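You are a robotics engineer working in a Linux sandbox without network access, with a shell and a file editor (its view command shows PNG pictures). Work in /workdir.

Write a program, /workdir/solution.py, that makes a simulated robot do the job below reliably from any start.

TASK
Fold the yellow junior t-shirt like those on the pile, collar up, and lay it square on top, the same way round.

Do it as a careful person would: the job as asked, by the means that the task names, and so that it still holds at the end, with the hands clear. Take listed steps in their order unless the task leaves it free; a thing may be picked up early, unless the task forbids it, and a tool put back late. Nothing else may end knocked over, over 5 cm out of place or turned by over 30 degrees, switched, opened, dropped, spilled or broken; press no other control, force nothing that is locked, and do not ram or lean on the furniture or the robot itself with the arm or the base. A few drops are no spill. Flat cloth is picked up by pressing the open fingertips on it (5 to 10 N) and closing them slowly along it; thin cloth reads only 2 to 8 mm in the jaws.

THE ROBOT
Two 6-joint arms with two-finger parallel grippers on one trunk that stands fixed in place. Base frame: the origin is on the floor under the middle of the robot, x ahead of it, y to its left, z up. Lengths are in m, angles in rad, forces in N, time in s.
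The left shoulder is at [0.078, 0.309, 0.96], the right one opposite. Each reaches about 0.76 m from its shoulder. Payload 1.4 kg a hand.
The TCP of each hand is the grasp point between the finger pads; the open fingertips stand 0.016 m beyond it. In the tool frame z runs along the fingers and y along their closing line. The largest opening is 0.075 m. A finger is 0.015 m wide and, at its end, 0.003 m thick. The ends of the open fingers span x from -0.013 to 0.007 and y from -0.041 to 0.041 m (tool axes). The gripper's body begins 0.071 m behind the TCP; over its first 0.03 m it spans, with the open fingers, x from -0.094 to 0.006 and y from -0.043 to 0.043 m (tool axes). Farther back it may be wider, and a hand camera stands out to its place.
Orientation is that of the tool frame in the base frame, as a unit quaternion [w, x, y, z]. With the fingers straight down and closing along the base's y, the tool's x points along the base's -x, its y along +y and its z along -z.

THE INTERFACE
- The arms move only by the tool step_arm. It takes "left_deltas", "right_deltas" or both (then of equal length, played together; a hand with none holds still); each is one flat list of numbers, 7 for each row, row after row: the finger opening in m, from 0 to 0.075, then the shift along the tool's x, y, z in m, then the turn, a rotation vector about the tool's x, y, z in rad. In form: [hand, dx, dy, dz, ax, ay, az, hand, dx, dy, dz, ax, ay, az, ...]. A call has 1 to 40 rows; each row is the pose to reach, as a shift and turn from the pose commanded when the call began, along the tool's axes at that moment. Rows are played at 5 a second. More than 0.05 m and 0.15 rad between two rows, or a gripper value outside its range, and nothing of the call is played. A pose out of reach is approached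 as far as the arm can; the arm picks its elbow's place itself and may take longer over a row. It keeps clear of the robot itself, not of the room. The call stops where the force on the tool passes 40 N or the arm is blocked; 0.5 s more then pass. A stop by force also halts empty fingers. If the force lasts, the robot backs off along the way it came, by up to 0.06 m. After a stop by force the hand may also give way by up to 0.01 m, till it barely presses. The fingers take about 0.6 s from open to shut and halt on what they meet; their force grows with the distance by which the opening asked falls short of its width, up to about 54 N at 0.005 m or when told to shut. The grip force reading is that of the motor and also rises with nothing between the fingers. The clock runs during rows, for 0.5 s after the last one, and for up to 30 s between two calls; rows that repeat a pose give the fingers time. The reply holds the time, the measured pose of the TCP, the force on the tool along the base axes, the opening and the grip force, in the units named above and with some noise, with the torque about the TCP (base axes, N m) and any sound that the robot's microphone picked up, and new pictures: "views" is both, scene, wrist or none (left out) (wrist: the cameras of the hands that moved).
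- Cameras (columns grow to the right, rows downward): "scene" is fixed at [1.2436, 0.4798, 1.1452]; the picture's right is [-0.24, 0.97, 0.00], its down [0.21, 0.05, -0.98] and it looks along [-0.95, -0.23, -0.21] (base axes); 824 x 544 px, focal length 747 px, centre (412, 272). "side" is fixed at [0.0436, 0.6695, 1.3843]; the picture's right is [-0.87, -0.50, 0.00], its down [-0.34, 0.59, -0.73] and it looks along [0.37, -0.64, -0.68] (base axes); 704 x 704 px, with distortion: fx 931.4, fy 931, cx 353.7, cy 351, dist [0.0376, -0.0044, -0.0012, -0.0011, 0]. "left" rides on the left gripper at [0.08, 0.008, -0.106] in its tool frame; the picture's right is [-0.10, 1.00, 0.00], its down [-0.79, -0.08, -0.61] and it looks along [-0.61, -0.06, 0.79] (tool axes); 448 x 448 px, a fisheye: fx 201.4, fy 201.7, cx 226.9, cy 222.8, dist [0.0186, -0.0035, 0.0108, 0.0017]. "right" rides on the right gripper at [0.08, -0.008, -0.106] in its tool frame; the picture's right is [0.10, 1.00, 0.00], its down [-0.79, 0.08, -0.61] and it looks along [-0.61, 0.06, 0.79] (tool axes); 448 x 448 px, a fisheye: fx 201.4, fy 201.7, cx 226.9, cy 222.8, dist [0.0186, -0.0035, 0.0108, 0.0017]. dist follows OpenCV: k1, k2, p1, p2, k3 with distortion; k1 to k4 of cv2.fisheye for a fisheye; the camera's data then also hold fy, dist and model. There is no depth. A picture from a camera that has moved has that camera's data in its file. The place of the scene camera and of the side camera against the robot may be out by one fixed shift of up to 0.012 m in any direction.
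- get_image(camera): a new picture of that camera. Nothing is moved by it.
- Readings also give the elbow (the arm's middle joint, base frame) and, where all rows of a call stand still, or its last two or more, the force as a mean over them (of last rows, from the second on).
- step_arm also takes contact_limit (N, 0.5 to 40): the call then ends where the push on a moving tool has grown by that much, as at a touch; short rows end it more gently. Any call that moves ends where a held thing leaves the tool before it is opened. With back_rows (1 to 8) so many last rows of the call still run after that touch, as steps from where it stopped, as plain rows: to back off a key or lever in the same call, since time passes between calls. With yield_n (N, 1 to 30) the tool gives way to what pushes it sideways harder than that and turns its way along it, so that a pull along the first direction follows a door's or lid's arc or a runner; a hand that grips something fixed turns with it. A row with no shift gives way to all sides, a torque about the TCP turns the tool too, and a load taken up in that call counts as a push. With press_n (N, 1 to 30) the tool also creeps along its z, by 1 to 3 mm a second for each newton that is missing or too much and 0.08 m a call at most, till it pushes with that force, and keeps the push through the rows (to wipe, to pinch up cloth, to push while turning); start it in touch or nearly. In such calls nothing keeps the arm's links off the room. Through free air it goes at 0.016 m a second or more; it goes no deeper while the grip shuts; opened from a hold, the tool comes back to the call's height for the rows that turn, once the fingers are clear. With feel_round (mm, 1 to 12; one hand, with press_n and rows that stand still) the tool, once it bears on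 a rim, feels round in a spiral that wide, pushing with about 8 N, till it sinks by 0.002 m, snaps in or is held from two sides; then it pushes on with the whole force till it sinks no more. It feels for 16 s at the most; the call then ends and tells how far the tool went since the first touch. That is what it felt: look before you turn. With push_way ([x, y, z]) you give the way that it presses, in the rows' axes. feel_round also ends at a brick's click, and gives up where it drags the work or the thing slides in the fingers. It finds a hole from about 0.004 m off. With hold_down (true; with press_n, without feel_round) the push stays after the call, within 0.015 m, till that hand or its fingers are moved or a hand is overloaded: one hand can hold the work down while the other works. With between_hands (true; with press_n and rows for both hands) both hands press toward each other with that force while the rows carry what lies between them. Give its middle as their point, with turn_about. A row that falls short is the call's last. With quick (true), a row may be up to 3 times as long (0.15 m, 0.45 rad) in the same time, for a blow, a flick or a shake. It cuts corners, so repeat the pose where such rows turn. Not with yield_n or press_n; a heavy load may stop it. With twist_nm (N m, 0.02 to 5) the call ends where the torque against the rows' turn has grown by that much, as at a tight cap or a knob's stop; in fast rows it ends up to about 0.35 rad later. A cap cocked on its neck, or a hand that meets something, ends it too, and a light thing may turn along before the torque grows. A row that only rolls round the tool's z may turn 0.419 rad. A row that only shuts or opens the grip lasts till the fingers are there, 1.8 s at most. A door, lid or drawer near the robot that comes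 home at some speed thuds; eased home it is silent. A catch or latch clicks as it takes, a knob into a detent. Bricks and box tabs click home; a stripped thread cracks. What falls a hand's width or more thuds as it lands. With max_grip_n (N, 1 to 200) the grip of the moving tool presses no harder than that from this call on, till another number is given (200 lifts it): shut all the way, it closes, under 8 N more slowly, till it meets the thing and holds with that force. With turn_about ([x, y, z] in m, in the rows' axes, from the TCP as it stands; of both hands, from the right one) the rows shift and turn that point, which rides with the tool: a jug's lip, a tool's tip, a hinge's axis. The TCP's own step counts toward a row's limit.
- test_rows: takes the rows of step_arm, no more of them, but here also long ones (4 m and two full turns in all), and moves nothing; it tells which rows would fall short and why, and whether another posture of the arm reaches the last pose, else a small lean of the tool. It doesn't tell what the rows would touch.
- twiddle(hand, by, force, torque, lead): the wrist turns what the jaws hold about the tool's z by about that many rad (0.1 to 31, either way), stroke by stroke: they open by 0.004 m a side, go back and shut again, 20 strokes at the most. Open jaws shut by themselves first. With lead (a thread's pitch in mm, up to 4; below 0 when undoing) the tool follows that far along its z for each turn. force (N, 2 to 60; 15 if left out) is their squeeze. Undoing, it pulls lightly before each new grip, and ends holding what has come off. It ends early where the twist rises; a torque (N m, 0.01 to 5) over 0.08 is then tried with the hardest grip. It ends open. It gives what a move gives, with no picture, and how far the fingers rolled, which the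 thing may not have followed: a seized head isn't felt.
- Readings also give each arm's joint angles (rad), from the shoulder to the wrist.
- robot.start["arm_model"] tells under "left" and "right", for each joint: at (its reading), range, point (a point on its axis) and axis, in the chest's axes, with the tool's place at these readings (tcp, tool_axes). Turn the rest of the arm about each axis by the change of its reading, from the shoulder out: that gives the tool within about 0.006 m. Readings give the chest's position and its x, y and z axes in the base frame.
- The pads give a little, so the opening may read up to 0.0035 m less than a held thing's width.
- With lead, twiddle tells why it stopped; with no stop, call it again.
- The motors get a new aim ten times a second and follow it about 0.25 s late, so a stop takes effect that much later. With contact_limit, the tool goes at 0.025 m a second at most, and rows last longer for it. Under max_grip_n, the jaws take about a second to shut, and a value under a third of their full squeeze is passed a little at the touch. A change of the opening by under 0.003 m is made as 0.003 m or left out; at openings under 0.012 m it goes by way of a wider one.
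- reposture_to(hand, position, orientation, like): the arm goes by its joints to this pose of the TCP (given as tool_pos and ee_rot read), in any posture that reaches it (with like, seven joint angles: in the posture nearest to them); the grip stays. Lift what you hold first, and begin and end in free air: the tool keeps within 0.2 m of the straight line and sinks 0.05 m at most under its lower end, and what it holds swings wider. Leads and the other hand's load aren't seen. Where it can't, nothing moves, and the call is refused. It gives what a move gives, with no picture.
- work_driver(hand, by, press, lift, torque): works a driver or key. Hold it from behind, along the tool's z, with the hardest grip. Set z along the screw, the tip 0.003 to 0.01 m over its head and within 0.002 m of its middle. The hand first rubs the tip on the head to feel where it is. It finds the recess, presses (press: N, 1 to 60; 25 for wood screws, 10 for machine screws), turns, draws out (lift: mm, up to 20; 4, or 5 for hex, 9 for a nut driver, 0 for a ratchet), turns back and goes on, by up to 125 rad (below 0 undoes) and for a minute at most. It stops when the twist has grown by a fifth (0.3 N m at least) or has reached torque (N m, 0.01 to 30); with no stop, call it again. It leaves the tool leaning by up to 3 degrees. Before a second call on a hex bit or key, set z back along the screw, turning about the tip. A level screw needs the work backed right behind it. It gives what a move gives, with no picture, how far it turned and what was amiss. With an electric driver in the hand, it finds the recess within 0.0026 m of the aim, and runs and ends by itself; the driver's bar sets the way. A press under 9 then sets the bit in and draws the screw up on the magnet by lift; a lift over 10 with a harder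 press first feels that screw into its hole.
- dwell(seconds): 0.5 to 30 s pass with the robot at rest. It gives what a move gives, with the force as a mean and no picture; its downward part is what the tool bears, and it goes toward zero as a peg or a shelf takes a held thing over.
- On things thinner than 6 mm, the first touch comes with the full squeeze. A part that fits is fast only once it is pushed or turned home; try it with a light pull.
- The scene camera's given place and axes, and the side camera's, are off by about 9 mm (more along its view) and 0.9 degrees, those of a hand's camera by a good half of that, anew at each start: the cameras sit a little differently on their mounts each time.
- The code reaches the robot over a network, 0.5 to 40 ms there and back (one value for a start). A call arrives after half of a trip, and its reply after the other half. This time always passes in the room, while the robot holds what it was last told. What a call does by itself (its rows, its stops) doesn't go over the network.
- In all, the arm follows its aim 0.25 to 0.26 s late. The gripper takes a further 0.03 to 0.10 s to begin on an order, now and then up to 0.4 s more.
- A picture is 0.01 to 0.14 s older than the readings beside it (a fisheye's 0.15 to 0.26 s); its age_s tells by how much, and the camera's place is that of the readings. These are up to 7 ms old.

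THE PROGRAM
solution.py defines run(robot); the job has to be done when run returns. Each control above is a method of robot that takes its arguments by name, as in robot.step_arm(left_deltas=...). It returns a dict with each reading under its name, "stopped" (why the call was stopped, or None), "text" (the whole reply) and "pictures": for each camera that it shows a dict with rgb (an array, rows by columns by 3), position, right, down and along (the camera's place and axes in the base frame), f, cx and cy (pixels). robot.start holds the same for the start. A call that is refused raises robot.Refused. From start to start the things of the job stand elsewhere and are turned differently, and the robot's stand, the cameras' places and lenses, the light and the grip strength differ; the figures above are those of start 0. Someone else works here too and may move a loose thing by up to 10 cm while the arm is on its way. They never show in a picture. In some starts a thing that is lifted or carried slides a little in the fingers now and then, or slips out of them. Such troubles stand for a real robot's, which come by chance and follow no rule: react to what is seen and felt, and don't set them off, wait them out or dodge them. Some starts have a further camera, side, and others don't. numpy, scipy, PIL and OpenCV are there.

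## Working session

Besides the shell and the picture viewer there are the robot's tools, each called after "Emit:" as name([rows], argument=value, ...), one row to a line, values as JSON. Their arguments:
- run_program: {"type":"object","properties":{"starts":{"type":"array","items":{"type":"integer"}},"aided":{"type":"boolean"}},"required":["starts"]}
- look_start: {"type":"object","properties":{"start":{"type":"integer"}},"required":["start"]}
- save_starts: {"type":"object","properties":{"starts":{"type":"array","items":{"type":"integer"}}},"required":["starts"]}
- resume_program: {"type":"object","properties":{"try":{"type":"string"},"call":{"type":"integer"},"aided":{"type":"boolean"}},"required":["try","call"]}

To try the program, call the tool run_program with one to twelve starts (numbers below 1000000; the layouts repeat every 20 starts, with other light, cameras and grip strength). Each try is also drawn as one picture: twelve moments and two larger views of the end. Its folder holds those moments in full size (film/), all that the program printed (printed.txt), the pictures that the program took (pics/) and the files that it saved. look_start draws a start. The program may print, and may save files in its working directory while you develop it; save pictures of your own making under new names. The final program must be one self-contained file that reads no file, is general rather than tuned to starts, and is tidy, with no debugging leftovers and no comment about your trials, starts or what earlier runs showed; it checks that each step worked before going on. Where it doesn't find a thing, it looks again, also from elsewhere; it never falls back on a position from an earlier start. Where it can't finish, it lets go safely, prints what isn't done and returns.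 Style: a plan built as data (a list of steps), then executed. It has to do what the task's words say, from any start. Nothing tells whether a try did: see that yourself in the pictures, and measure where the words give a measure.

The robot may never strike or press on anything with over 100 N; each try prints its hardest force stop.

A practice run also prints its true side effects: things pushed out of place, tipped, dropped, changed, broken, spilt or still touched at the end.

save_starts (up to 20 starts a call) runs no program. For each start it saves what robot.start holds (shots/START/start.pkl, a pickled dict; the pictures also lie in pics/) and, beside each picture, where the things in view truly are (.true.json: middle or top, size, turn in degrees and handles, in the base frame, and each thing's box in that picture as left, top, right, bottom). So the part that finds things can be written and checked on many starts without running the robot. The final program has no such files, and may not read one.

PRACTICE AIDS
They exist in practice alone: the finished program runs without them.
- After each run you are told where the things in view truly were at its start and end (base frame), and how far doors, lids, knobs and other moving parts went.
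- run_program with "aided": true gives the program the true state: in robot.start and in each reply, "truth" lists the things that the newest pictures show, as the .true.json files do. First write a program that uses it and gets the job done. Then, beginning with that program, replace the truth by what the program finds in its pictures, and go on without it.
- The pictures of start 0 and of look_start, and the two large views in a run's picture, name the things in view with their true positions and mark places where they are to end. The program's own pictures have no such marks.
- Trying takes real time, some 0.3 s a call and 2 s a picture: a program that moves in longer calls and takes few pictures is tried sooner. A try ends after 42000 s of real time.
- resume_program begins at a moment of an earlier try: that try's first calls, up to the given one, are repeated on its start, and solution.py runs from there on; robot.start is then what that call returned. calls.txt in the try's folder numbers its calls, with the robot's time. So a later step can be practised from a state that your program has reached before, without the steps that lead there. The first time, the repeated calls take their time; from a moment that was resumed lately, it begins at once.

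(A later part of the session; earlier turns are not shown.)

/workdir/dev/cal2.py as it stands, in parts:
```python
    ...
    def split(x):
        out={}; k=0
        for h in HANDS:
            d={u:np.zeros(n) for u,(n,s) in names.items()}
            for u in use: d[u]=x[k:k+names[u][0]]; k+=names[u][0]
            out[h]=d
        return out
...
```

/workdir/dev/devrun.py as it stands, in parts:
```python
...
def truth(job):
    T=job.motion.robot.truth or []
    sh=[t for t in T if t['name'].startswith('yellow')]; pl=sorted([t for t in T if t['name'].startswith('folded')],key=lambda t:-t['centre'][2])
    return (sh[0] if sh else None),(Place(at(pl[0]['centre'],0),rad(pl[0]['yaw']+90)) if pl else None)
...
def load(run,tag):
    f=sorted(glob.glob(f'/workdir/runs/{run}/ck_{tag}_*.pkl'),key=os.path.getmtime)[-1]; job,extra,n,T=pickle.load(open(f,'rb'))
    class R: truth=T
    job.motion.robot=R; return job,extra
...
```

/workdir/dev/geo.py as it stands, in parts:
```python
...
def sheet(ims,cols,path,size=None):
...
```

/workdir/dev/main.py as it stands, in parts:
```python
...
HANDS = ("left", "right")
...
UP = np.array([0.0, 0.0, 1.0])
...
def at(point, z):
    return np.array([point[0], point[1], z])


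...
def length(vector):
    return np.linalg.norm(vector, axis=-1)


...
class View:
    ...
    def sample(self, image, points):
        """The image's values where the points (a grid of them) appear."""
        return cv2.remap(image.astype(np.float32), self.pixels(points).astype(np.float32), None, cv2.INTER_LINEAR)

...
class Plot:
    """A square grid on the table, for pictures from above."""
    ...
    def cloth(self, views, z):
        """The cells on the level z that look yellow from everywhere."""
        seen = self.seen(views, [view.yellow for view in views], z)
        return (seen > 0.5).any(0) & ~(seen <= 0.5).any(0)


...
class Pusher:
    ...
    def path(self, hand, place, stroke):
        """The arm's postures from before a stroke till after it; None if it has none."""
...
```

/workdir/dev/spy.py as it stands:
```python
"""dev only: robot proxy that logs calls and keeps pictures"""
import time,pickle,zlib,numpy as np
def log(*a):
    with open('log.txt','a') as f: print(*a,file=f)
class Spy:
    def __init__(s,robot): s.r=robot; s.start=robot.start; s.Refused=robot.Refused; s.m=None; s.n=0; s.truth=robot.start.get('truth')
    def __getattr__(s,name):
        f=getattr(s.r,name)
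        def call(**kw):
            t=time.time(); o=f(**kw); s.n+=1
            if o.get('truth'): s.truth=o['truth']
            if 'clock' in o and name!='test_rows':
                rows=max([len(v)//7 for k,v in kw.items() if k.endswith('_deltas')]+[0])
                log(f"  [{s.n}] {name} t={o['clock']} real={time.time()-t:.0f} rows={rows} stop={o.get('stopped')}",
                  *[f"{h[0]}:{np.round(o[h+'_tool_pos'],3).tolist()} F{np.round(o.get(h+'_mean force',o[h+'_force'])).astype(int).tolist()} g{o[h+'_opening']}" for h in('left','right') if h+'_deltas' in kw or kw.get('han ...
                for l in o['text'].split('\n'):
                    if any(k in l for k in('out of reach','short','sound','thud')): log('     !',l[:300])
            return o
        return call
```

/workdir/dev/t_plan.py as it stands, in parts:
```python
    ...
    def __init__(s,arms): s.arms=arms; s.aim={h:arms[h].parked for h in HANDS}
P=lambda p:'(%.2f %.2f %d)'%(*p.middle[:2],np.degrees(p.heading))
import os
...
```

Emit:
run_program(starts=[16,10,13,7,1,18], aided=true)

```text
start 16: the program ran to its end; ended at 93 s after 38 calls; force stops 0; side effects: none; picture: runs/065_start16/film.png
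truly, at the start (base frame, m): yellow junior t-shirt middle [0.409, -0.032, 0.77], its own corners (two of the hem, then the upper outer ends) [[0.375, -0.045, 0.742], [0.421, -0.053, 0.742], [0.47, -0.1, 0.741], [0.378, 0.058, 0.741]], the middle of its top edge [0.466, 0.0, 0.741], 21% lying open; folded yellow t-shirt middle [0.485, -0.338, 0.792], turned -94.0 degrees; folded yellow t-shirt middle [0.484, -0.34, 0.771], turned -92.0 degrees; folded yellow t-shirt middle [0.49, -0.347, 0.75], turned -95.0 degrees
truly, at the end (base frame, m): yellow junior t-shirt middle [0.569, -0.043, 0.749], its own corners (two of the hem, then the upper outer ends) [[0.392, 0.075, 0.749], [0.415, -0.201, 0.742], [0.627, -0.219, 0.755], [0.626, 0.183, 0.743]], the middle of its top edge [0.55, -0.018, 0.742], 61% lying open; folded yellow t-shirt middle [0.485, -0.338, 0.792], turned -94.0 degrees; folded yellow t-shirt middle [0.484, -0.34, 0.771], turned -92.0 degrees; folded yellow t-shirt middle [0.49, -0.347, 0.75], turned -95.0 degrees

start 10: the program crashed; ended at 64 s after 17 calls; force stops 0; side effects: junior tee is still touched; picture: runs/065_start10/film.png
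truly, at the start (base frame, m): yellow junior t-shirt middle [0.37, -0.038, 0.77], its own corners (two of the hem, then the upper outer ends) [[0.334, -0.039, 0.742], [0.374, -0.062, 0.742], [0.405, -0.123, 0.741], [0.371, 0.057, 0.741]], the middle of its top edge [0.434, -0.027, 0.741], 20% lying open; folded yellow t-shirt middle [0.43, -0.311, 0.792], turned -92.0 degrees; folded yellow t-shirt middle [0.429, -0.311, 0.771], turned -91.0 degrees; folded yellow t-shirt middle [0.434, -0.319, 0.75], turned -93.0 degrees
truly, at the end (base frame, m): yellow junior t-shirt middle [0.367, -0.039, 0.772], its own corners (two of the hem, then the upper outer ends) [[0.333, -0.038, 0.742], [0.373, -0.063, 0.742], [0.396, -0.129, 0.769], [0.371, 0.057, 0.741]], the middle of its top edge [0.435, -0.026, 0.741], 19% lying open; folded yellow t-shirt middle [0.429, -0.311, 0.771], turned -91.0 degrees; folded yellow t-shirt middle [0.43, -0.311, 0.792], turned -92.0 degrees; folded yellow t-shirt middle [0.434, -0.319, 0.75], turned -93.0 degrees
Traceback (most recent call last):
  File "solution.py", line 11, in run
    w=job.take(a,b,28,.05); robot.get_image(camera='scene')
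  File "/workdir/dev/main.py", line 1210, in take
    self.motion.carry([{hand: Pose(tip + 0.04 * UP, frame) for hand, (tip, frame) in spots.items()}], 0.1)
    ~~~~~~~~~~~~~~~~~^^^^^^^^^^^^^^^^^^^^^^^^^^^^^^^^^^^^^^^^^^^^^^^^^^^^^^^^^^^^^^^^^^^^^^^^^^^^^^^^^^^^^
  File "/workdir/dev/main.py", line 351, in carry
    self.follow({hand: np.array([q[hand] for q in chosen]) for hand in last}, speed, **options)
    ~~~~~~~~~~~^^^^^^^^^^^^^^^^^^^^^^^^^^^^^^^^^^^^^^^^^^^^^^^^^^^^^^^^^^^^^^^^^^^^^^^^^^^^^^^^
  File "/workdir/dev/main.py", line 292, in follow
    self.play({hand: np.column_stack([np.interp(times, clock, joint) for joint in q.T])
    ~~~~~~~~~^^^^^^^^^^^^^^^^^^^^^^^^^^^^^^^^^^^^^^^^^^^^^^^^^^^^^^^^^^^^^^^^^^^^^^^^^^
  File "/workdir/dev/main.py", line 279, in play
    raise Setback(f"a move ended early ({self.reply['stopped'] or 'out of reach'})")
main.Setback: a move ended early (stopped in row 4 (left hand): the held thing left the tool; the commanded pose is now the measured one)

start 13: the program crashed; ended at 54 s after 12 calls; force stops 0; side effects: none; picture: runs/065_start13/film.png
truly, at the start (base frame, m): yellow junior t-shirt middle [0.534, 0.145, 0.77], its own corners (two of the hem, then the upper outer ends) [[0.498, 0.152, 0.742], [0.533, 0.12, 0.742], [0.55, 0.055, 0.741], [0.555, 0.238, 0.741]], the middle of its top edge [0.599, 0.142, 0.741], 20% lying open; folded yellow t-shirt middle [0.504, -0.154, 0.792], turned -104.0 degrees; folded yellow t-shirt middle [0.502, -0.159, 0.771], turned -103.0 degrees; folded yellow t-shirt middle [0.507, -0.164, 0.75], turned -105.0 degrees
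truly, at the end (base frame, m): yellow junior t-shirt middle [0.534, 0.145, 0.77], its own corners (two of the hem, then the upper outer ends) [[0.498, 0.152, 0.742], [0.533, 0.12, 0.742], [0.55, 0.055, 0.741], [0.555, 0.238, 0.741]], the middle of its top edge [0.599, 0.142, 0.741], 20% lying open; folded yellow t-shirt middle [0.504, -0.154, 0.792], turned -104.0 degrees; folded yellow t-shirt middle [0.502, -0.159, 0.771], turned -103.0 degrees; folded yellow t-shirt middle [0.507, -0.164, 0.75], turned -105.0 degrees
Traceback (most recent call last):
  File "solution.py", line 11, in run
    w=job.take(a,b,28,.05); robot.get_image(camera='scene')
  File "/workdir/dev/main.py", line 1208, in take
    self.motion.hover(spots)
    ~~~~~~~~~~~~~~~~~^^^^^^^
  File "/workdir/dev/main.py", line 403, in hover
    self.glide(self.pick(options)[0])
    ~~~~~~~~~~^^^^^^^^^^^^^^^^^^^^^^^
  File "/workdir/dev/main.py", line 384, in glide
    self.follow({hand: q for hand, q in paths.items() if hand in joints or np.ptp(q, axis=0).any()},
    ~~~~~~~~~~~^^^^^^^^^^^^^^^^^^^^^^^^^^^^^^^^^^^^^^^^^^^^^^^^^^^^^^^^^^^^^^^^^^^^^^^^^^^^^^^^^^^^^
  File "/workdir/dev/main.py", line 292, in follow
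    self.play({hand: np.column_stack([np.interp(times, clock, joint) for joint in q.T])
    ~~~~~~~~~^^^^^^^^^^^^^^^^^^^^^^^^^^^^^^^^^^^^^^^^^^^^^^^^^^^^^^^^^^^^^^^^^^^^^^^^^^
  File "/workdir/dev/main.py", line 279, in play
    raise Setback(f"a move ended early ({self.reply['stopped'] or 'out of reach'})")
main.Setback: a move ended early (out of reach)

start 7: the program ran to its end; ended at 103 s after 39 calls; force stops 0; side effects: none; picture: runs/065_start7/film.png
truly, at the start (base frame, m): yellow junior t-shirt middle [0.558, 0.028, 0.77], its own corners (two of the hem, then the upper outer ends) [[0.527, 0.009, 0.742], [0.574, 0.01, 0.742], [0.632, -0.026, 0.741], [0.509, 0.11, 0.741]], the middle of its top edge [0.606, 0.072, 0.741], 20% lying open; folded yellow t-shirt middle [0.557, -0.33, 0.792], turned -103.0 degrees
truly, at the end (base frame, m): yellow junior t-shirt middle [0.601, -0.017, 0.75], its own corners (two of the hem, then the upper outer ends) [[0.429, 0.117, 0.751], [0.47, -0.189, 0.751], [0.636, -0.183, 0.768], [0.662, 0.216, 0.745]], the middle of its top edge [0.559, 0.012, 0.742], 56% lying open; folded yellow t-shirt middle [0.557, -0.33, 0.792], turned -103.0 degrees; folded yellow t-shirt middle [0.555, -0.336, 0.771], turned -102.0 degrees

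start 1: the program crashed; ended at 87 s after 34 calls; force stops 0; side effects: none; picture: runs/065_start1/film.png
truly, at the start (base frame, m): yellow junior t-shirt middle [0.387, -0.19, 0.77], its own corners (two of the hem, then the upper outer ends) [[0.351, -0.183, 0.742], [0.386, -0.215, 0.742], [0.403, -0.28, 0.741], [0.408, -0.097, 0.741]], the middle of its top edge [0.452, -0.192, 0.741], 21% lying open; folded yellow t-shirt middle [0.47, -0.466, 0.792], turned -83.0 degrees; folded yellow t-shirt middle [0.471, -0.461, 0.771], turned -82.0 degrees; folded yellow t-shirt middle [0.478, -0.468, 0.75], turned -85.0 degrees
truly, at the end (base frame, m): yellow junior t-shirt middle [0.569, -0.015, 0.748], its own corners (two of the hem, then the upper outer ends) [[0.384, 0.075, 0.742], [0.431, -0.194, 0.742], [0.637, -0.219, 0.751], [0.624, 0.223, 0.743]], the middle of its top edge [0.544, 0.003, 0.742], 62% lying open; folded yellow t-shirt middle [0.47, -0.466, 0.792], turned -83.0 degrees; folded yellow t-shirt middle [0.471, -0.461, 0.771], turned -82.0 degrees; folded yellow t-shirt middle [0.478, -0.468, 0.75], turned -85.0 degrees
Traceback (most recent call last):
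  File "solution.py", line 17, in run
    m.carry(waypoints(BY_SLEEVES._replace(width=w-.02),site)[1:]); job.check_hold(); m.let_go(HANDS)
                                                                                     ~~~~~~~~^^^^^^^
  File "/workdir/dev/main.py", line 445, in let_go
    self.play({hand: [self.aimed(hand)] * 3 for hand in hands}, jaws)
    ~~~~~~~~~^^^^^^^^^^^^^^^^^^^^^^^^^^^^^^^^^^^^^^^^^^^^^^^^^^^^^^^^
  File "/workdir/dev/main.py", line 279, in play
    raise Setback(f"a move ended early ({self.reply['stopped'] or 'out of reach'})")
main.Setback: a move ended early (out of reach)

start 18: the program ran to its end; ended at 92 s after 27 calls; force stops 0; side effects: none; picture: runs/065_start18/film.png
truly, at the start (base frame, m): yellow junior t-shirt middle [0.371, 0.094, 0.77], its own corners (two of the hem, then the upper outer ends) [[0.343, 0.07, 0.742], [0.39, 0.079, 0.742], [0.452, 0.052, 0.741], [0.31, 0.168, 0.741]], the middle of its top edge [0.412, 0.145, 0.741], 21% lying open; folded yellow t-shirt middle [0.639, -0.129, 0.792], turned -19.0 degrees; folded yellow t-shirt middle [0.642, -0.133, 0.771], turned -18.0 degrees; folded yellow t-shirt middle [0.649, -0.129, 0.75], turned -21.0 degrees
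truly, at the end (base frame, m): yellow junior t-shirt middle [0.591, 0.227, 0.762], its own corners (two of the hem, then the upper outer ends) [[0.52, 0.178, 0.742], [0.498, 0.223, 0.744], [0.646, 0.341, 0.75], [0.543, 0.078, 0.753]], the middle of its top edge [0.518, 0.311, 0.742], 31% lying open; folded yellow t-shirt middle [0.641, -0.132, 0.792], turned -19.0 degrees; folded yellow t-shirt middle [0.642, -0.133, 0.771], turned -18.0 degrees; folded yellow t-shirt middle [0.649, -0.129, 0.75], turned -21.0 degrees
```

```bash
cd /workdir; for s in 16 10 13 7 1 18; do echo "== $s"; grep -v "step_arm" runs/065_start$s/log.txt | cut -c1-260; done; tail -8 runs/065_start16/log.txt | cut -c1-200
```

```text
== 16
pile (0.484 -0.340 -4) (0.485 -0.338 -4)
cuff-s1 [ 0.014 -0.005 -0.741] far-s0 [-0.016  0.01  -0.741]
== CK heap call 11 t=50.7
site (0.340 0.000 0) 0.5019452571868896
   width 0.224 short -0.000
   width 0.280 short 0.008
   width 0.300 short 0.006
   width 0.320 short 0.005
   width 0.340 short 0.006
   width 0.360 short 0.007
   width 0.380 short 0.004
   width 0.400 short 0.007
   width 0.420 short 0.015
   width 0.440 short 0.023
   width 0.460 short 0.034
   width 0.480 short 0.046
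== CK hang1 call 30 t=78.0
{'name': 'yellow junior t-shirt', 'centre': [0.569, -0.043, 0.749], 'corners': [[0.628, 0.19, 0.747], [0.39, 0.086, 0.751], [0.413, -0.206, 0.751], [0.662, -0.22, 0.743]], 'top_z': 0.779, 'own_corners': [[0.392, 0.075, 0.749], [0.415, -0.201, 0.742], [0.627, -
== CK laid1 call 36 t=92.9
== 10
pile (0.432 -0.311 -2) (0.430 -0.311 -2)
cuff-s1 [ 0.017  0.004 -0.741] far-s0 [-0.018  0.004 -0.741]
== CK heap call 11 t=51.7
site (0.340 0.040 0) 0.1434309482574463
== 13
pile (0.509 -0.154 -14) (0.504 -0.154 -14)
cuff-s1 [ 0.172 -0.12  -0.741] far-s0 [-0.191  0.064 -0.741]
== CK heap call 11 t=50.5
site (0.370 0.200 0) 0.6231241226196289
     ! left hand out of reach, approached as far as the arm can: row 9 (row 9: the arm would meet the other arm; short by 0.007 m and 0.07 rad)
     ! right hand out of reach, approached as far as the arm can: row 9 (row 9: the arm would meet the other arm; short by 0.007 m and 0.07 rad)
== 7
pile (0.559 -0.330 -14) (0.557 -0.330 -13)
cuff-s1 [ 0.016  0.    -0.741] far-s0 [-0.017  0.013 -0.741]
== CK heap call 12 t=61.7
site (0.370 0.040 0) 0.2878761291503906
   width 0.227 short 0.001
   width 0.280 short 0.005
   width 0.300 short 0.005
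   width 0.320 short 0.006
   width 0.340 short 0.008
   width 0.360 short 0.007
   width 0.380 short 0.009
   width 0.400 short 0.010
   width 0.420 short 0.015
   width 0.440 short 0.022
   width 0.460 short 0.032
   width 0.480 short 0.043
== CK hang1 call 31 t=88.2
{'name': 'yellow junior t-shirt', 'centre': [0.601, -0.017, 0.75], 'corners': [[0.668, 0.221, 0.745], [0.429, 0.117, 0.751], [0.47, -0.189, 0.751], [0.677, -0.188, 0.764]], 'top_z': 0.789, 'own_corners': [[0.429, 0.117, 0.751], [0.47, -0.189, 0.751], [0.636, -
== CK laid1 call 37 t=102.9
== 1
pile (0.473 -0.469 6) (0.470 -0.466 7)
cuff-s1 [ 0.017 -0.008 -0.741] far-s0 [-0.021  0.004 -0.741]
== CK heap call 11 t=53.4
site (0.340 0.000 0) 0.28970813751220703
   width 0.232 short 0.003
   width 0.280 short 0.007
   width 0.300 short 0.005
   width 0.320 short 0.004
   width 0.340 short 0.003
   width 0.360 short 0.003
   width 0.380 short 0.003
   width 0.400 short 0.004
   width 0.420 short 0.009
   width 0.440 short 0.017
   width 0.460 short 0.027
   width 0.480 short 0.037
== CK hang1 call 30 t=80.0
     ! right hand out of reach, approached as far as the arm can: row 1 (row 1: the arm can't take that pose from this posture; short by 0.0 m and 0.07 rad)
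== 18
pile (0.633 -0.128 71) (0.639 -0.129 71)
cuff-s1 [ 0.132 -0.054 -0.741] far-s0 [-0.182  0.088 -0.741]
== CK heap call 11 t=50.0
site (0.340 0.240 0) 0.5116994380950928
   width 0.208 short 0.032
   width 0.280 short 0.076
== CK hang1 call 19 t=75.3
{'name': 'yellow junior t-shirt', 'centre': [0.591, 0.227, 0.762], 'corners': [[0.471, 0.279, 0.742], [0.543, 0.077, 0.744], [0.617, 0.094, 0.743], [0.691, 0.342, 0.747]], 'top_z': 0.8, 'own_corners': [[0.52, 0.178, 0.742], [0.498, 0.223, 0.744], [0.646, 0.341
== CK laid1 call 25 t=92.1
  [31] step_arm t=82.8 real=96 rows=21 stop=None l:[0.612, 0.224, 0.782] F[-9, -1, 1] g0.0034 r:[0.624, -0.214, 0.796] F[-1, 3, 0] g0.0046
  [32] step_arm t=84.2 real=13 rows=3 stop=None l:[0.614, 0.24, 0.781] F[-3, 0, 0] g0.0304 r:[0.627, -0.23, 0.796] F[-2, 0, 1] g0.0296
  [33] step_arm t=85.3 real=1 rows=3 stop=None l:[0.603, 0.252, 0.818] F[10, -2, -1] g0.0304 r:[0.616, -0.241, 0.83] F[3, 1, -1] g0.0296
  [34] step_arm t=86.7 real=1 rows=4 stop=None l:[0.596, 0.254, 0.894] F[-3, 0, -2] g0.0304 r:[0.614, -0.243, 0.916] F[-8, 0, -2] g0.0296
  [35] step_arm t=89.4 real=3 rows=11 stop=None l:[0.498, 0.017, 1.027] F[-1, 0, -2] g0.0154 r:[0.436, -0.177, 1.037] F[4, 1, 2] g0.0146
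  [36] step_arm t=92.9 real=4 rows=13 stop=None l:[0.432, 0.182, 1.036] F[4, -1, 2] g0.0154 r:[0.499, -0.005, 1.055] F[-3, -2, -2] g0.0146
{'name': 'yellow junior t-shirt', 'centre': [0.569, -0.043, 0.749], 'corners': [[0.628, 0.19, 0.747], [0.39, 0.086, 0.751], [0.413, -0.206, 0.751], [0.662, -0.22, 0.743]], 'top_z': 0.779, 'own_corners
== CK laid1 call 36 t=92.9
```

```bash
cd /workdir; cat dev/multi.py; ls runs/065_start16/pics | tr '\n' ' '; tail -12 runs/065_start10/log.txt; sed -n 14,40p runs/065_start18/log.txt
```

```text
#!/usr/bin/env python3
"""multi.py runs(comma) N size [regex]: last N pictures of each run, one row each"""
import sys,glob,re; sys.path.insert(0,'/workdir/dev')
from geo import *
ims=[]; N=int(sys.argv[2]); rx=sys.argv[4] if len(sys.argv)>4 else 'left|right|scene'
for a in sys.argv[1].split(','):
    run=glob.glob(f'/workdir/runs/{int(a):03d}_*')[0]
    fs=[f for f in sorted(glob.glob(run+'/pics/*.png')) if re.search(rx,f.split('/')[-1])][-N:]
    for f in fs:
        im=np.array(Image.open(f).convert('RGB'))
        if im.shape[0]==448: im=im[:296]
        im=im.copy(); cv2.putText(im,a+':'+f.split('/')[-1][:-4],(5,18),0,0.6,(255,0,255),2); ims.append(im)
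    ims+=[np.zeros((296,448,3),np.uint8)]*(N-len(fs))
sheet(ims,N,'/workdir/v/s.png',int(sys.argv[3]))
000_left.json 000_left.png 000_right.json 000_right.png 000_scene.json 000_scene.png 000_side.json 000_side.png 001_left.json 001_left.png 001_right.json 001_right.png 002_left.json 002_left.png 002_right.json 002_right.png 004_left.json 004_left.png 004_right.json 004_right.png 005_left.json 005_left.png 005_right.json 005_right.png 007_left.json 007_left.png 007_right.json 007_right.png 008_left.json 008_left.png 008_right.json 008_right.png 010_left.json 010_left.png 010_right.json 010_right.png 011_left.json 011_left.png 011_right.json 011_right.png 013_left.json 013_left.png 013_right.json 013_right.png 015_left.json 015_left.png 015_right.json 015_right.png 016_left.json 016_left.png 016_right.json 016_right.png 026_scene.json 026_scene.png 042_scene.json 042_scene.png 048_left.json 048_left.png 048_right.json 048_right.png 050_left.json 050_left.png 050_right.json 050_right.png pile (0.432 -0.311 -2) (0.430 -0.311 -2)
  [10] step_arm t=47.5 real=3 rows=11 stop=None l:[0.461, -0.005, 0.969] F[3, -2, 0] g0.0147 r:[0.371, -0.15, 0.946] F[4, 0, 1] g0.015
  [11] step_arm t=51.7 real=4 rows=17 stop=None l:[0.356, 0.006, 0.99] F[3, -3, 1] g0.0147 r:[0.505, -0.096, 0.95] F[-1, -1, 0] g0.015
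cuff-s1 [ 0.017  0.004 -0.741] far-s0 [-0.018  0.004 -0.741]
== CK heap call 11 t=51.7
site (0.340 0.040 0) 0.1434309482574463
  [12] step_arm t=54.5 real=2 rows=6 stop=None l:[0.333, 0.061, 0.902] F[-1, -1, 1] g0.0495 r:[0.406, -0.127, 0.899] F[3, 2, 1] g0.0501
  [13] step_arm t=56.5 real=7 rows=7 stop=None l:[0.334, 0.06, 0.798] F[0, -1, 2] g0.0495 r:[0.41, -0.126, 0.788] F[0, 1, 2] g0.0501
  [14] step_arm t=57.6 real=16 rows=3 stop=None l:[0.333, 0.06, 0.771] F[-1, 2, 7] g0.0495 r:[0.41, -0.126, 0.757] F[0, 0, 6] g0.0501
  [15] step_arm t=58.4 real=16 rows=1 stop=None l:[0.332, 0.059, 0.77] F[0, 3, 15] g0.0498 r:[0.41, -0.126, 0.756] F[-1, 0, 7] g0.0501
  [16] step_arm t=62.1 real=83 rows=8 stop=None l:[0.329, 0.061, 0.77] F[0, 1, 13] g0.0 r:[0.407, -0.127, 0.756] F[3, 1, 10] g0.006
  [17] step_arm t=64.0 real=40 rows=4 stop=stopped in row 4 (left hand): the held thing left the tool; the commanded pose is now the measured one l:[0.326, 0.065, 0.792] F[0, 0, 0] g0.0 r:[0.402, -0.129, 0.779] F[0, 0, 0] g0.006
== CK heap call 11 t=50.0
site (0.340 0.240 0) 0.5116994380950928
  [12] step_arm t=59.1 real=7 rows=36 stop=None l:[0.457, 0.113, 0.909] F[-5, 3, -2] g0.0502 r:[0.273, 0.112, 0.902] F[3, 7, 1] g0.0504
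  [13] step_arm t=61.3 real=21 rows=8 stop=None l:[0.456, 0.112, 0.786] F[-5, 2, 1] g0.0504 r:[0.273, 0.115, 0.795] F[1, 0, 2] g0.0504
  [14] step_arm t=62.6 real=33 rows=4 stop=None l:[0.454, 0.112, 0.76] F[1, 0, 6] g0.0504 r:[0.273, 0.116, 0.77] F[0, 1, 7] g0.0504
  [15] step_arm t=66.1 real=102 rows=8 stop=None l:[0.443, 0.119, 0.759] F[1, 0, 11] g0.0072 r:[0.271, 0.105, 0.764] F[1, -1, 10] g0.0042
  [16] step_arm t=68.4 real=61 rows=8 stop=None l:[0.451, 0.112, 0.781] F[-2, 1, -2] g0.0068 r:[0.275, 0.112, 0.801] F[-3, -5, 0] g0.0042
  [17] step_arm t=70.0 real=32 rows=5 stop=None l:[0.447, 0.116, 0.896] F[0, -2, -2] g0.0068 r:[0.271, 0.111, 0.903] F[0, -2, -3] g0.0042
  [18] step_arm t=74.2 real=97 rows=18 stop=None l:[0.359, 0.326, 1.192] F[-1, -6, -1] g0.0068 r:[0.35, 0.138, 1.184] F[-5, -2, -9] g0.004
   width 0.208 short 0.032
  [19] step_arm t=75.3 real=26 rows=2 stop=None l:[0.354, 0.344, 1.191] F[-4, -10, -3] g0.0068 r:[0.346, 0.126, 1.189] F[-4, 5, -9] g0.004
   width 0.280 short 0.076
== CK hang1 call 19 t=75.3
  [20] step_arm t=80.1 real=94 rows=20 stop=None l:[0.626, 0.342, 0.797] F[5, -4, 1] g0.0066 r:[0.603, 0.134, 0.806] F[3, 7, 0] g0.0038
  [21] step_arm t=81.5 real=24 rows=3 stop=None l:[0.628, 0.37, 0.798] F[0, -1, 1] g0.0296 r:[0.614, 0.113, 0.798] F[1, 3, 0] g0.0298
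  [22] step_arm t=82.6 real=15 rows=3 stop=None l:[0.615, 0.377, 0.829] F[5, 0, 0] g0.0296 r:[0.584, 0.082, 0.814] F[5, 5, -1] g0.0298
  [23] step_arm t=84.1 real=1 rows=5 stop=None l:[0.615, 0.378, 0.923] F[-8, 0, -3] g0.0296 r:[0.585, 0.08, 0.903] F[-1, 0, -2] g0.0298
  [24] step_arm t=87.9 real=4 rows=16 stop=None l:[0.487, 0.257, 0.93] F[5, -1, 0] g0.0146 r:[0.347, 0.195, 0.998] F[3, 4, 1] g0.0148
  [25] step_arm t=92.1 real=4 rows=17 stop=None l:[0.393, 0.327, 1.04] F[2, -1, 2] g0.0146 r:[0.454, 0.12, 1.049] F[-2, -2, -1] g0.0148
{'name': 'yellow junior t-shirt', 'centre': [0.591, 0.227, 0.762], 'corners': [[0.471, 0.279, 0.742], [0.543, 0.077, 0.744], [0.617, 0.094, 0.743], [0.691, 0.342, 0.747]], 'top_z': 0.8, 'own_corners': [[0.52, 0.178, 0.742], [0.498, 0.223, 0.744], [0.646, 0.341, 0.75], [0.543, 0.078, 0.753]], 'lies_open': 0.31, 'neck': [0.518, 0.311, 0.742]}
== CK laid1 call 25 t=92.1
```

```bash
cd /workdir; tail -5 runs/065_start1/log.txt | cut -c1-250; tail -3 runs/065_start1/calls.txt 2>/dev/null | cut -c1-300; ls runs/065_start10/film; cat > dev/shape.py <<'EOF'
#!/usr/bin/env python3
"""shape.py RUN tag starts reach size nviews: top views at a checkpoint"""
from devrun import *
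from geo import sheet
ims=[]; n=int(sys.argv[6]) if len(sys.argv)>6 else 4; R=float(sys.argv[4])
for s in sys.argv[3].split(','):
    try: job,_=load(f'{int(sys.argv[1]):03d}_start{s}',sys.argv[2])
    except IndexError: continue
    sh,pl=truth(job); Pl=Plot(job.middle,R,R/200); V=job.calibration.views[-4:]; m=Pl.cloth(V,.742)
    cov=[-(v.sample(v.clear,Pl.points+.745*UP)*m).sum()/m.sum()+.3*length(at(v.position-job.middle,0)) for v in V]
    for k in (np.argsort(cov)[:n] if n<4 else range(4)):
        v=V[k]; im=v.sample(v.rgb,Pl.points+.745*UP).astype('u1'); im[m&~ndimage.binary_erosion(m)]=(255,0,255)
        for k,p in enumerate(list(sh['own_corners'])+[sh['neck']]):
            i,j=((np.array(p)-Pl.points[0,0])[:2]/Pl.cell).astype(int); cv2.circle(im,(int(j),int(i)),3,[(0,0,0),(0,0,0),(255,0,0),(0,0,255),(255,255,255)][k],-1)
        im=im[::-1,::-1].copy(); cv2.putText(im,s+v.hand[0]+' %.2f %.2f'%tuple(job.middle[:2]),(5,18),0,.6,(255,255,255),2); ims.append(im)
sheet(ims,4,'/workdir/v/s.png',int(sys.argv[5]))
EOF
rm -f v/s.png; cd dev; python3 shape.py 65 heap 13,18,10 .17 300; cp ../v/s.png ../v/a.png; python3 shape.py 65 laid1 16,7 .3 380 2
```

```text
   width 0.480 short 0.037
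== CK hang1 call 30 t=80.0
  [31] step_arm t=84.8 real=88 rows=21 stop=None l:[0.614, 0.225, 0.795] F[-5, -1, 0] g0.0032 r:[0.619, -0.222, 0.799] F[-10, 0, 0] g0.0037
  [32] step_arm t=86.6 real=23 rows=3 stop=None l:[0.615, 0.238, 0.794] F[1, -1, 1] g0.0302 r:[0.618, -0.21, 0.8] F[2, 1, 0] g0.0297
     ! right hand out of reach, approached as far as the arm can: row 1 (row 1: the arm can't take that pose from this posture; short by 0.0 m and 0.07 rad)
32 80.0 s get_image
33 84.8 s step_arm
34 86.6 s step_arm
00_0s.png
01_6s.png
02_13s.png
03_13s.png
04_22s.png
05_39s.png
06_44s.png
07_52s.png
08_58s.png
09_58s.png
10_64s.png
11_64s.png
```

View /workdir/v/a.png

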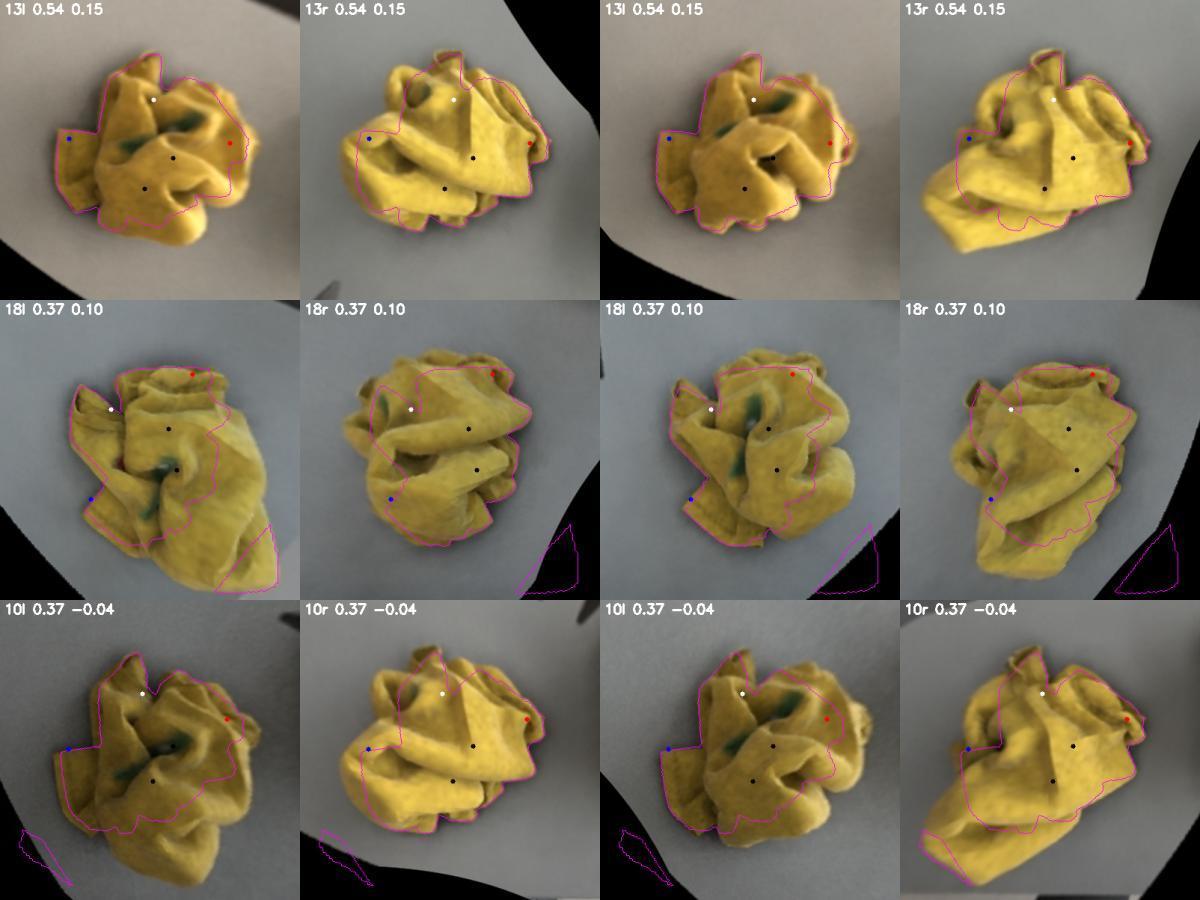

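View /workdir/v/s.png

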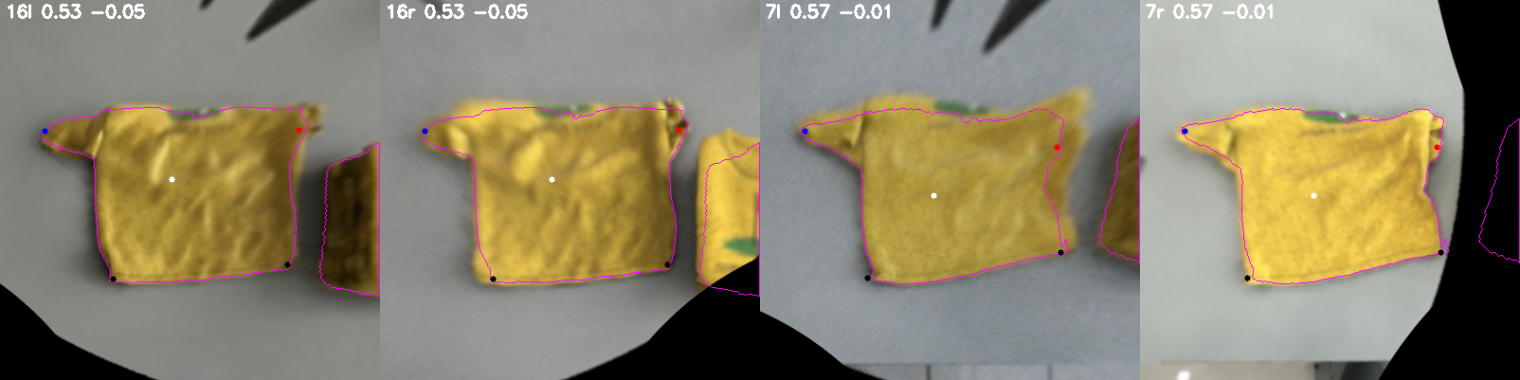

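```bash
cd /workdir; cat > /tmp/a.py <<'EOF'
import sys; sys.path.insert(0,'/workdir/dev')
from devrun import *
from geo import sheet
from PIL import Image
for s in (10,16,7,1,18,13):
    job,_=load(f'065_start{s}','heap')
    for h in HANDS: print(s,h,np.degrees(job.arms[h].errors[:15]).round(1),(job.arms[h].errors[15:]*1000).round(0))
ims=[np.array(Image.open(f'/workdir/runs/065_start10/film/{f}').convert('RGB')) for f in('09_58s.png','11_64s.png')]; print(ims[0].shape)
sheet(ims,2,'/workdir/v/s.png',800)
EOF
rm -f v/s.png; python3 /tmp/a.py; for s in 16 7 1; do sed -n '/^site/,/width/p' runs/065_start$s/log.txt | cut -c1-200; done
```

```text
10 left [ 0.5  4.9 -6.2  8.6  1.6 -1.4  0.   0.3 -1.4  1.3 -0.5 -0.1 -0.2 -0.2  0.3] [  5.   1. -11.]
10 right [-0.8 -0.7  1.9 -0.6  0.6  5.   0.   0.3 -1.2  0.6  0.7  0.   0.1 -0.3  0.2] [-2.  4.  5.]
16 left [-1.6 -2.7  4.7 -4.4  1.8  1.2  0.   0.3 -0.9  0.5  0.9  0.1  0.3 -0.1  0.1] [-4.  4. -1.]
16 right [ 0.2  1.2  0.1  2.9 -0.9  0.7  0.   0.1 -1.6  0.7  1.1  0.   0.5  0.1 -0.2] [ 5.  0. -1.]
7 left [ 0.4  3.6 -4.7  6.5  0.1 -0.2  0.   0.2 -1.6  0.6  0.5 -0.  -0.3  0.3 -0. ] [-3.  0. -0.]
7 right [ 0.6 -0.5  1.4  0.3 -1.6  1.9  0.   0.3 -1.2  0.7  0.5 -0.  -0.2  0.1  0.3] [ 3.  1. -6.]
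1 left [-1.2 -2.1  4.3 -4.3  1.9  0.4  0.   0.4 -1.   0.5  0.5  0.   0.  -0.1 -0.3] [ 7.  5. -0.]
1 right [ 0.8  1.5 -0.2  1.3 -1.8  0.1  0.   0.2 -1.4  0.6  1.   0.   0.1  0.1  0.2] [-6. -3. 11.]
18 left [ 0.8  1.1 -0.7  3.1 -1.4 -2.2  0.   0.3 -1.4  0.7  0.8  0.  -0.2 -0.  -0.1] [ 6. -1. -1.]
18 right [-0.4  1.7 -1.6  4.  -0.4  1.7  0.   0.1 -1.4  0.8  1.4 -0.   0.3 -0.4  0. ] [-2.  4. -2.]
13 left [-0.6 -1.1  2.1 -1.7  1.7 -0.6  0.   0.3 -1.1  0.7  1.  -0.  -0.2  0.  -0.1] [ 2.  5. -7.]
13 right [-0.4 -1.1  2.7 -2.3  0.6  3.9  0.   0.2 -1.1  0.6  1.1  0.1  0.4  0.3  0.2] [1. 2. 4.]
(400, 640, 3)
site (0.340 0.000 0) 0.5019452571868896
  [12] step_arm t=54.6 real=3 rows=11 stop=None l:[0.356, 0.062, 0.899] F[4, -2, 1] g0.0496 r:[0.475, -0.106, 0.911] F[3, 1, 1] g0.0502
  [13] step_arm t=56.5 real=15 rows=7 stop=None l:[0.359, 0.058, 0.784] F[0, 0, 2] g0.0496 r:[0.477, -0.104, 0.793] F[1, 1, 0] g0.0502
  [14] step_arm t=57.7 real=20 rows=3 stop=None l:[0.363, 0.054, 0.754] F[-2, 1, 6] g0.0496 r:[0.477, -0.104, 0.76] F[1, 0, 2] g0.0502
  [15] step_arm t=58.4 real=13 rows=1 stop=None r:[0.476, -0.103, 0.759] F[2, 0, 6] g0.0502
  [16] step_arm t=62.1 real=79 rows=8 stop=None l:[0.359, 0.053, 0.753] F[0, 0, 8] g0.0036 r:[0.471, -0.108, 0.757] F[-1, 0, 10] g0.0048
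  [17] step_arm t=63.5 real=32 rows=4 stop=None l:[0.352, 0.061, 0.781] F[1, -2, -3] g0.0036 r:[0.47, -0.108, 0.781] F[-3, 0, -2] g0.0048
  [18] step_arm t=65.1 real=32 rows=5 stop=None l:[0.35, 0.063, 0.905] F[-2, 1, -2] g0.0036 r:[0.472, -0.108, 0.909] F[6, 2, 2] g0.0048
  [19] step_arm t=68.0 real=58 rows=11 stop=None l:[0.354, 0.126, 1.184] F[2, -2, 4] g0.0034 r:[0.357, -0.116, 1.185] F[0, 0, 0] g0.0048
   width 0.224 short -0.000
site (0.370 0.040 0) 0.2878761291503906
  [13] step_arm t=65.5 real=3 rows=11 stop=None l:[0.475, 0.102, 0.9] F[0, 0, 0] g0.0497 r:[0.624, -0.042, 0.911] F[-11, -2, -2] g0.0499
  [14] step_arm t=67.5 real=12 rows=7 stop=None l:[0.479, 0.1, 0.797] F[0, 0, 2] g0.0497 r:[0.624, -0.036, 0.791] F[-2, -2, 1] g0.0499
  [15] step_arm t=68.6 real=20 rows=3 stop=None l:[0.475, 0.099, 0.765] F[3, 0, 2] g0.0496 r:[0.628, -0.033, 0.768] F[-3, -3, 3] g0.0498
  [16] step_arm t=69.4 real=16 rows=1 stop=None l:[0.475, 0.099, 0.764] F[-2, 4, 7] g0.0496
  [17] step_arm t=72.9 real=157 rows=8 stop=None l:[0.472, 0.099, 0.762] F[0, 1, 11] g0.0028 r:[0.625, -0.034, 0.759] F[0, -1, 8] g0.0061
  [18] step_arm t=74.7 real=46 rows=6 stop=None l:[0.471, 0.101, 0.79] F[0, 0, -2] g0.0028 r:[0.624, -0.043, 0.789] F[-4, -2, 0] g0.0059
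  [19] step_arm t=76.3 real=34 rows=5 stop=None l:[0.473, 0.1, 0.904] F[-1, 0, -2] g0.0028 r:[0.62, -0.045, 0.895] F[0, 0, -3] g0.0059
  [20] step_arm t=79.7 real=76 rows=13 stop=None l:[0.389, 0.156, 1.187] F[2, -1, 2] g0.0028 r:[0.39, -0.081, 1.186] F[-2, -2, -4] g0.0058
   width 0.227 short 0.001
site (0.340 0.000 0) 0.28970813751220703
  [12] step_arm t=56.7 real=2 rows=8 stop=None l:[0.387, -0.073, 0.897] F[6, -6, 1] g0.0505 r:[0.402, -0.292, 0.905] F[6, -1, 0] g0.0505
  [13] step_arm t=58.6 real=15 rows=7 stop=None l:[0.392, -0.079, 0.789] F[0, 1, 2] g0.0505 r:[0.404, -0.293, 0.791] F[0, 0, 2] g0.0505
  [14] step_arm t=59.9 real=25 rows=4 stop=None l:[0.393, -0.079, 0.759] F[-1, -1, 3] g0.0505 r:[0.403, -0.293, 0.76] F[0, -1, 2] g0.0505
  [15] step_arm t=60.6 real=13 rows=1 stop=None r:[0.404, -0.293, 0.758] F[-2, -1, 6] g0.0505
  [16] step_arm t=64.2 real=73 rows=8 stop=None l:[0.387, -0.078, 0.756] F[-2, 1, 9] g0.0035 r:[0.395, -0.294, 0.757] F[0, 0, 10] g0.004
  [17] step_arm t=65.6 real=30 rows=4 stop=None l:[0.385, -0.073, 0.78] F[3, -4, -2] g0.0035 r:[0.397, -0.292, 0.791] F[3, -2, -3] g0.004
  [18] step_arm t=67.2 real=29 rows=5 stop=None l:[0.386, -0.073, 0.902] F[0, 0, -3] g0.0035 r:[0.396, -0.292, 0.907] F[0, 0, -2] g0.004
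  [19] step_arm t=70.1 real=60 rows=12 stop=None l:[0.351, 0.126, 1.183] F[-3, 0, -4] g0.0035 r:[0.352, -0.127, 1.188] F[0, 0, -1] g0.004
   width 0.232 short 0.003
```

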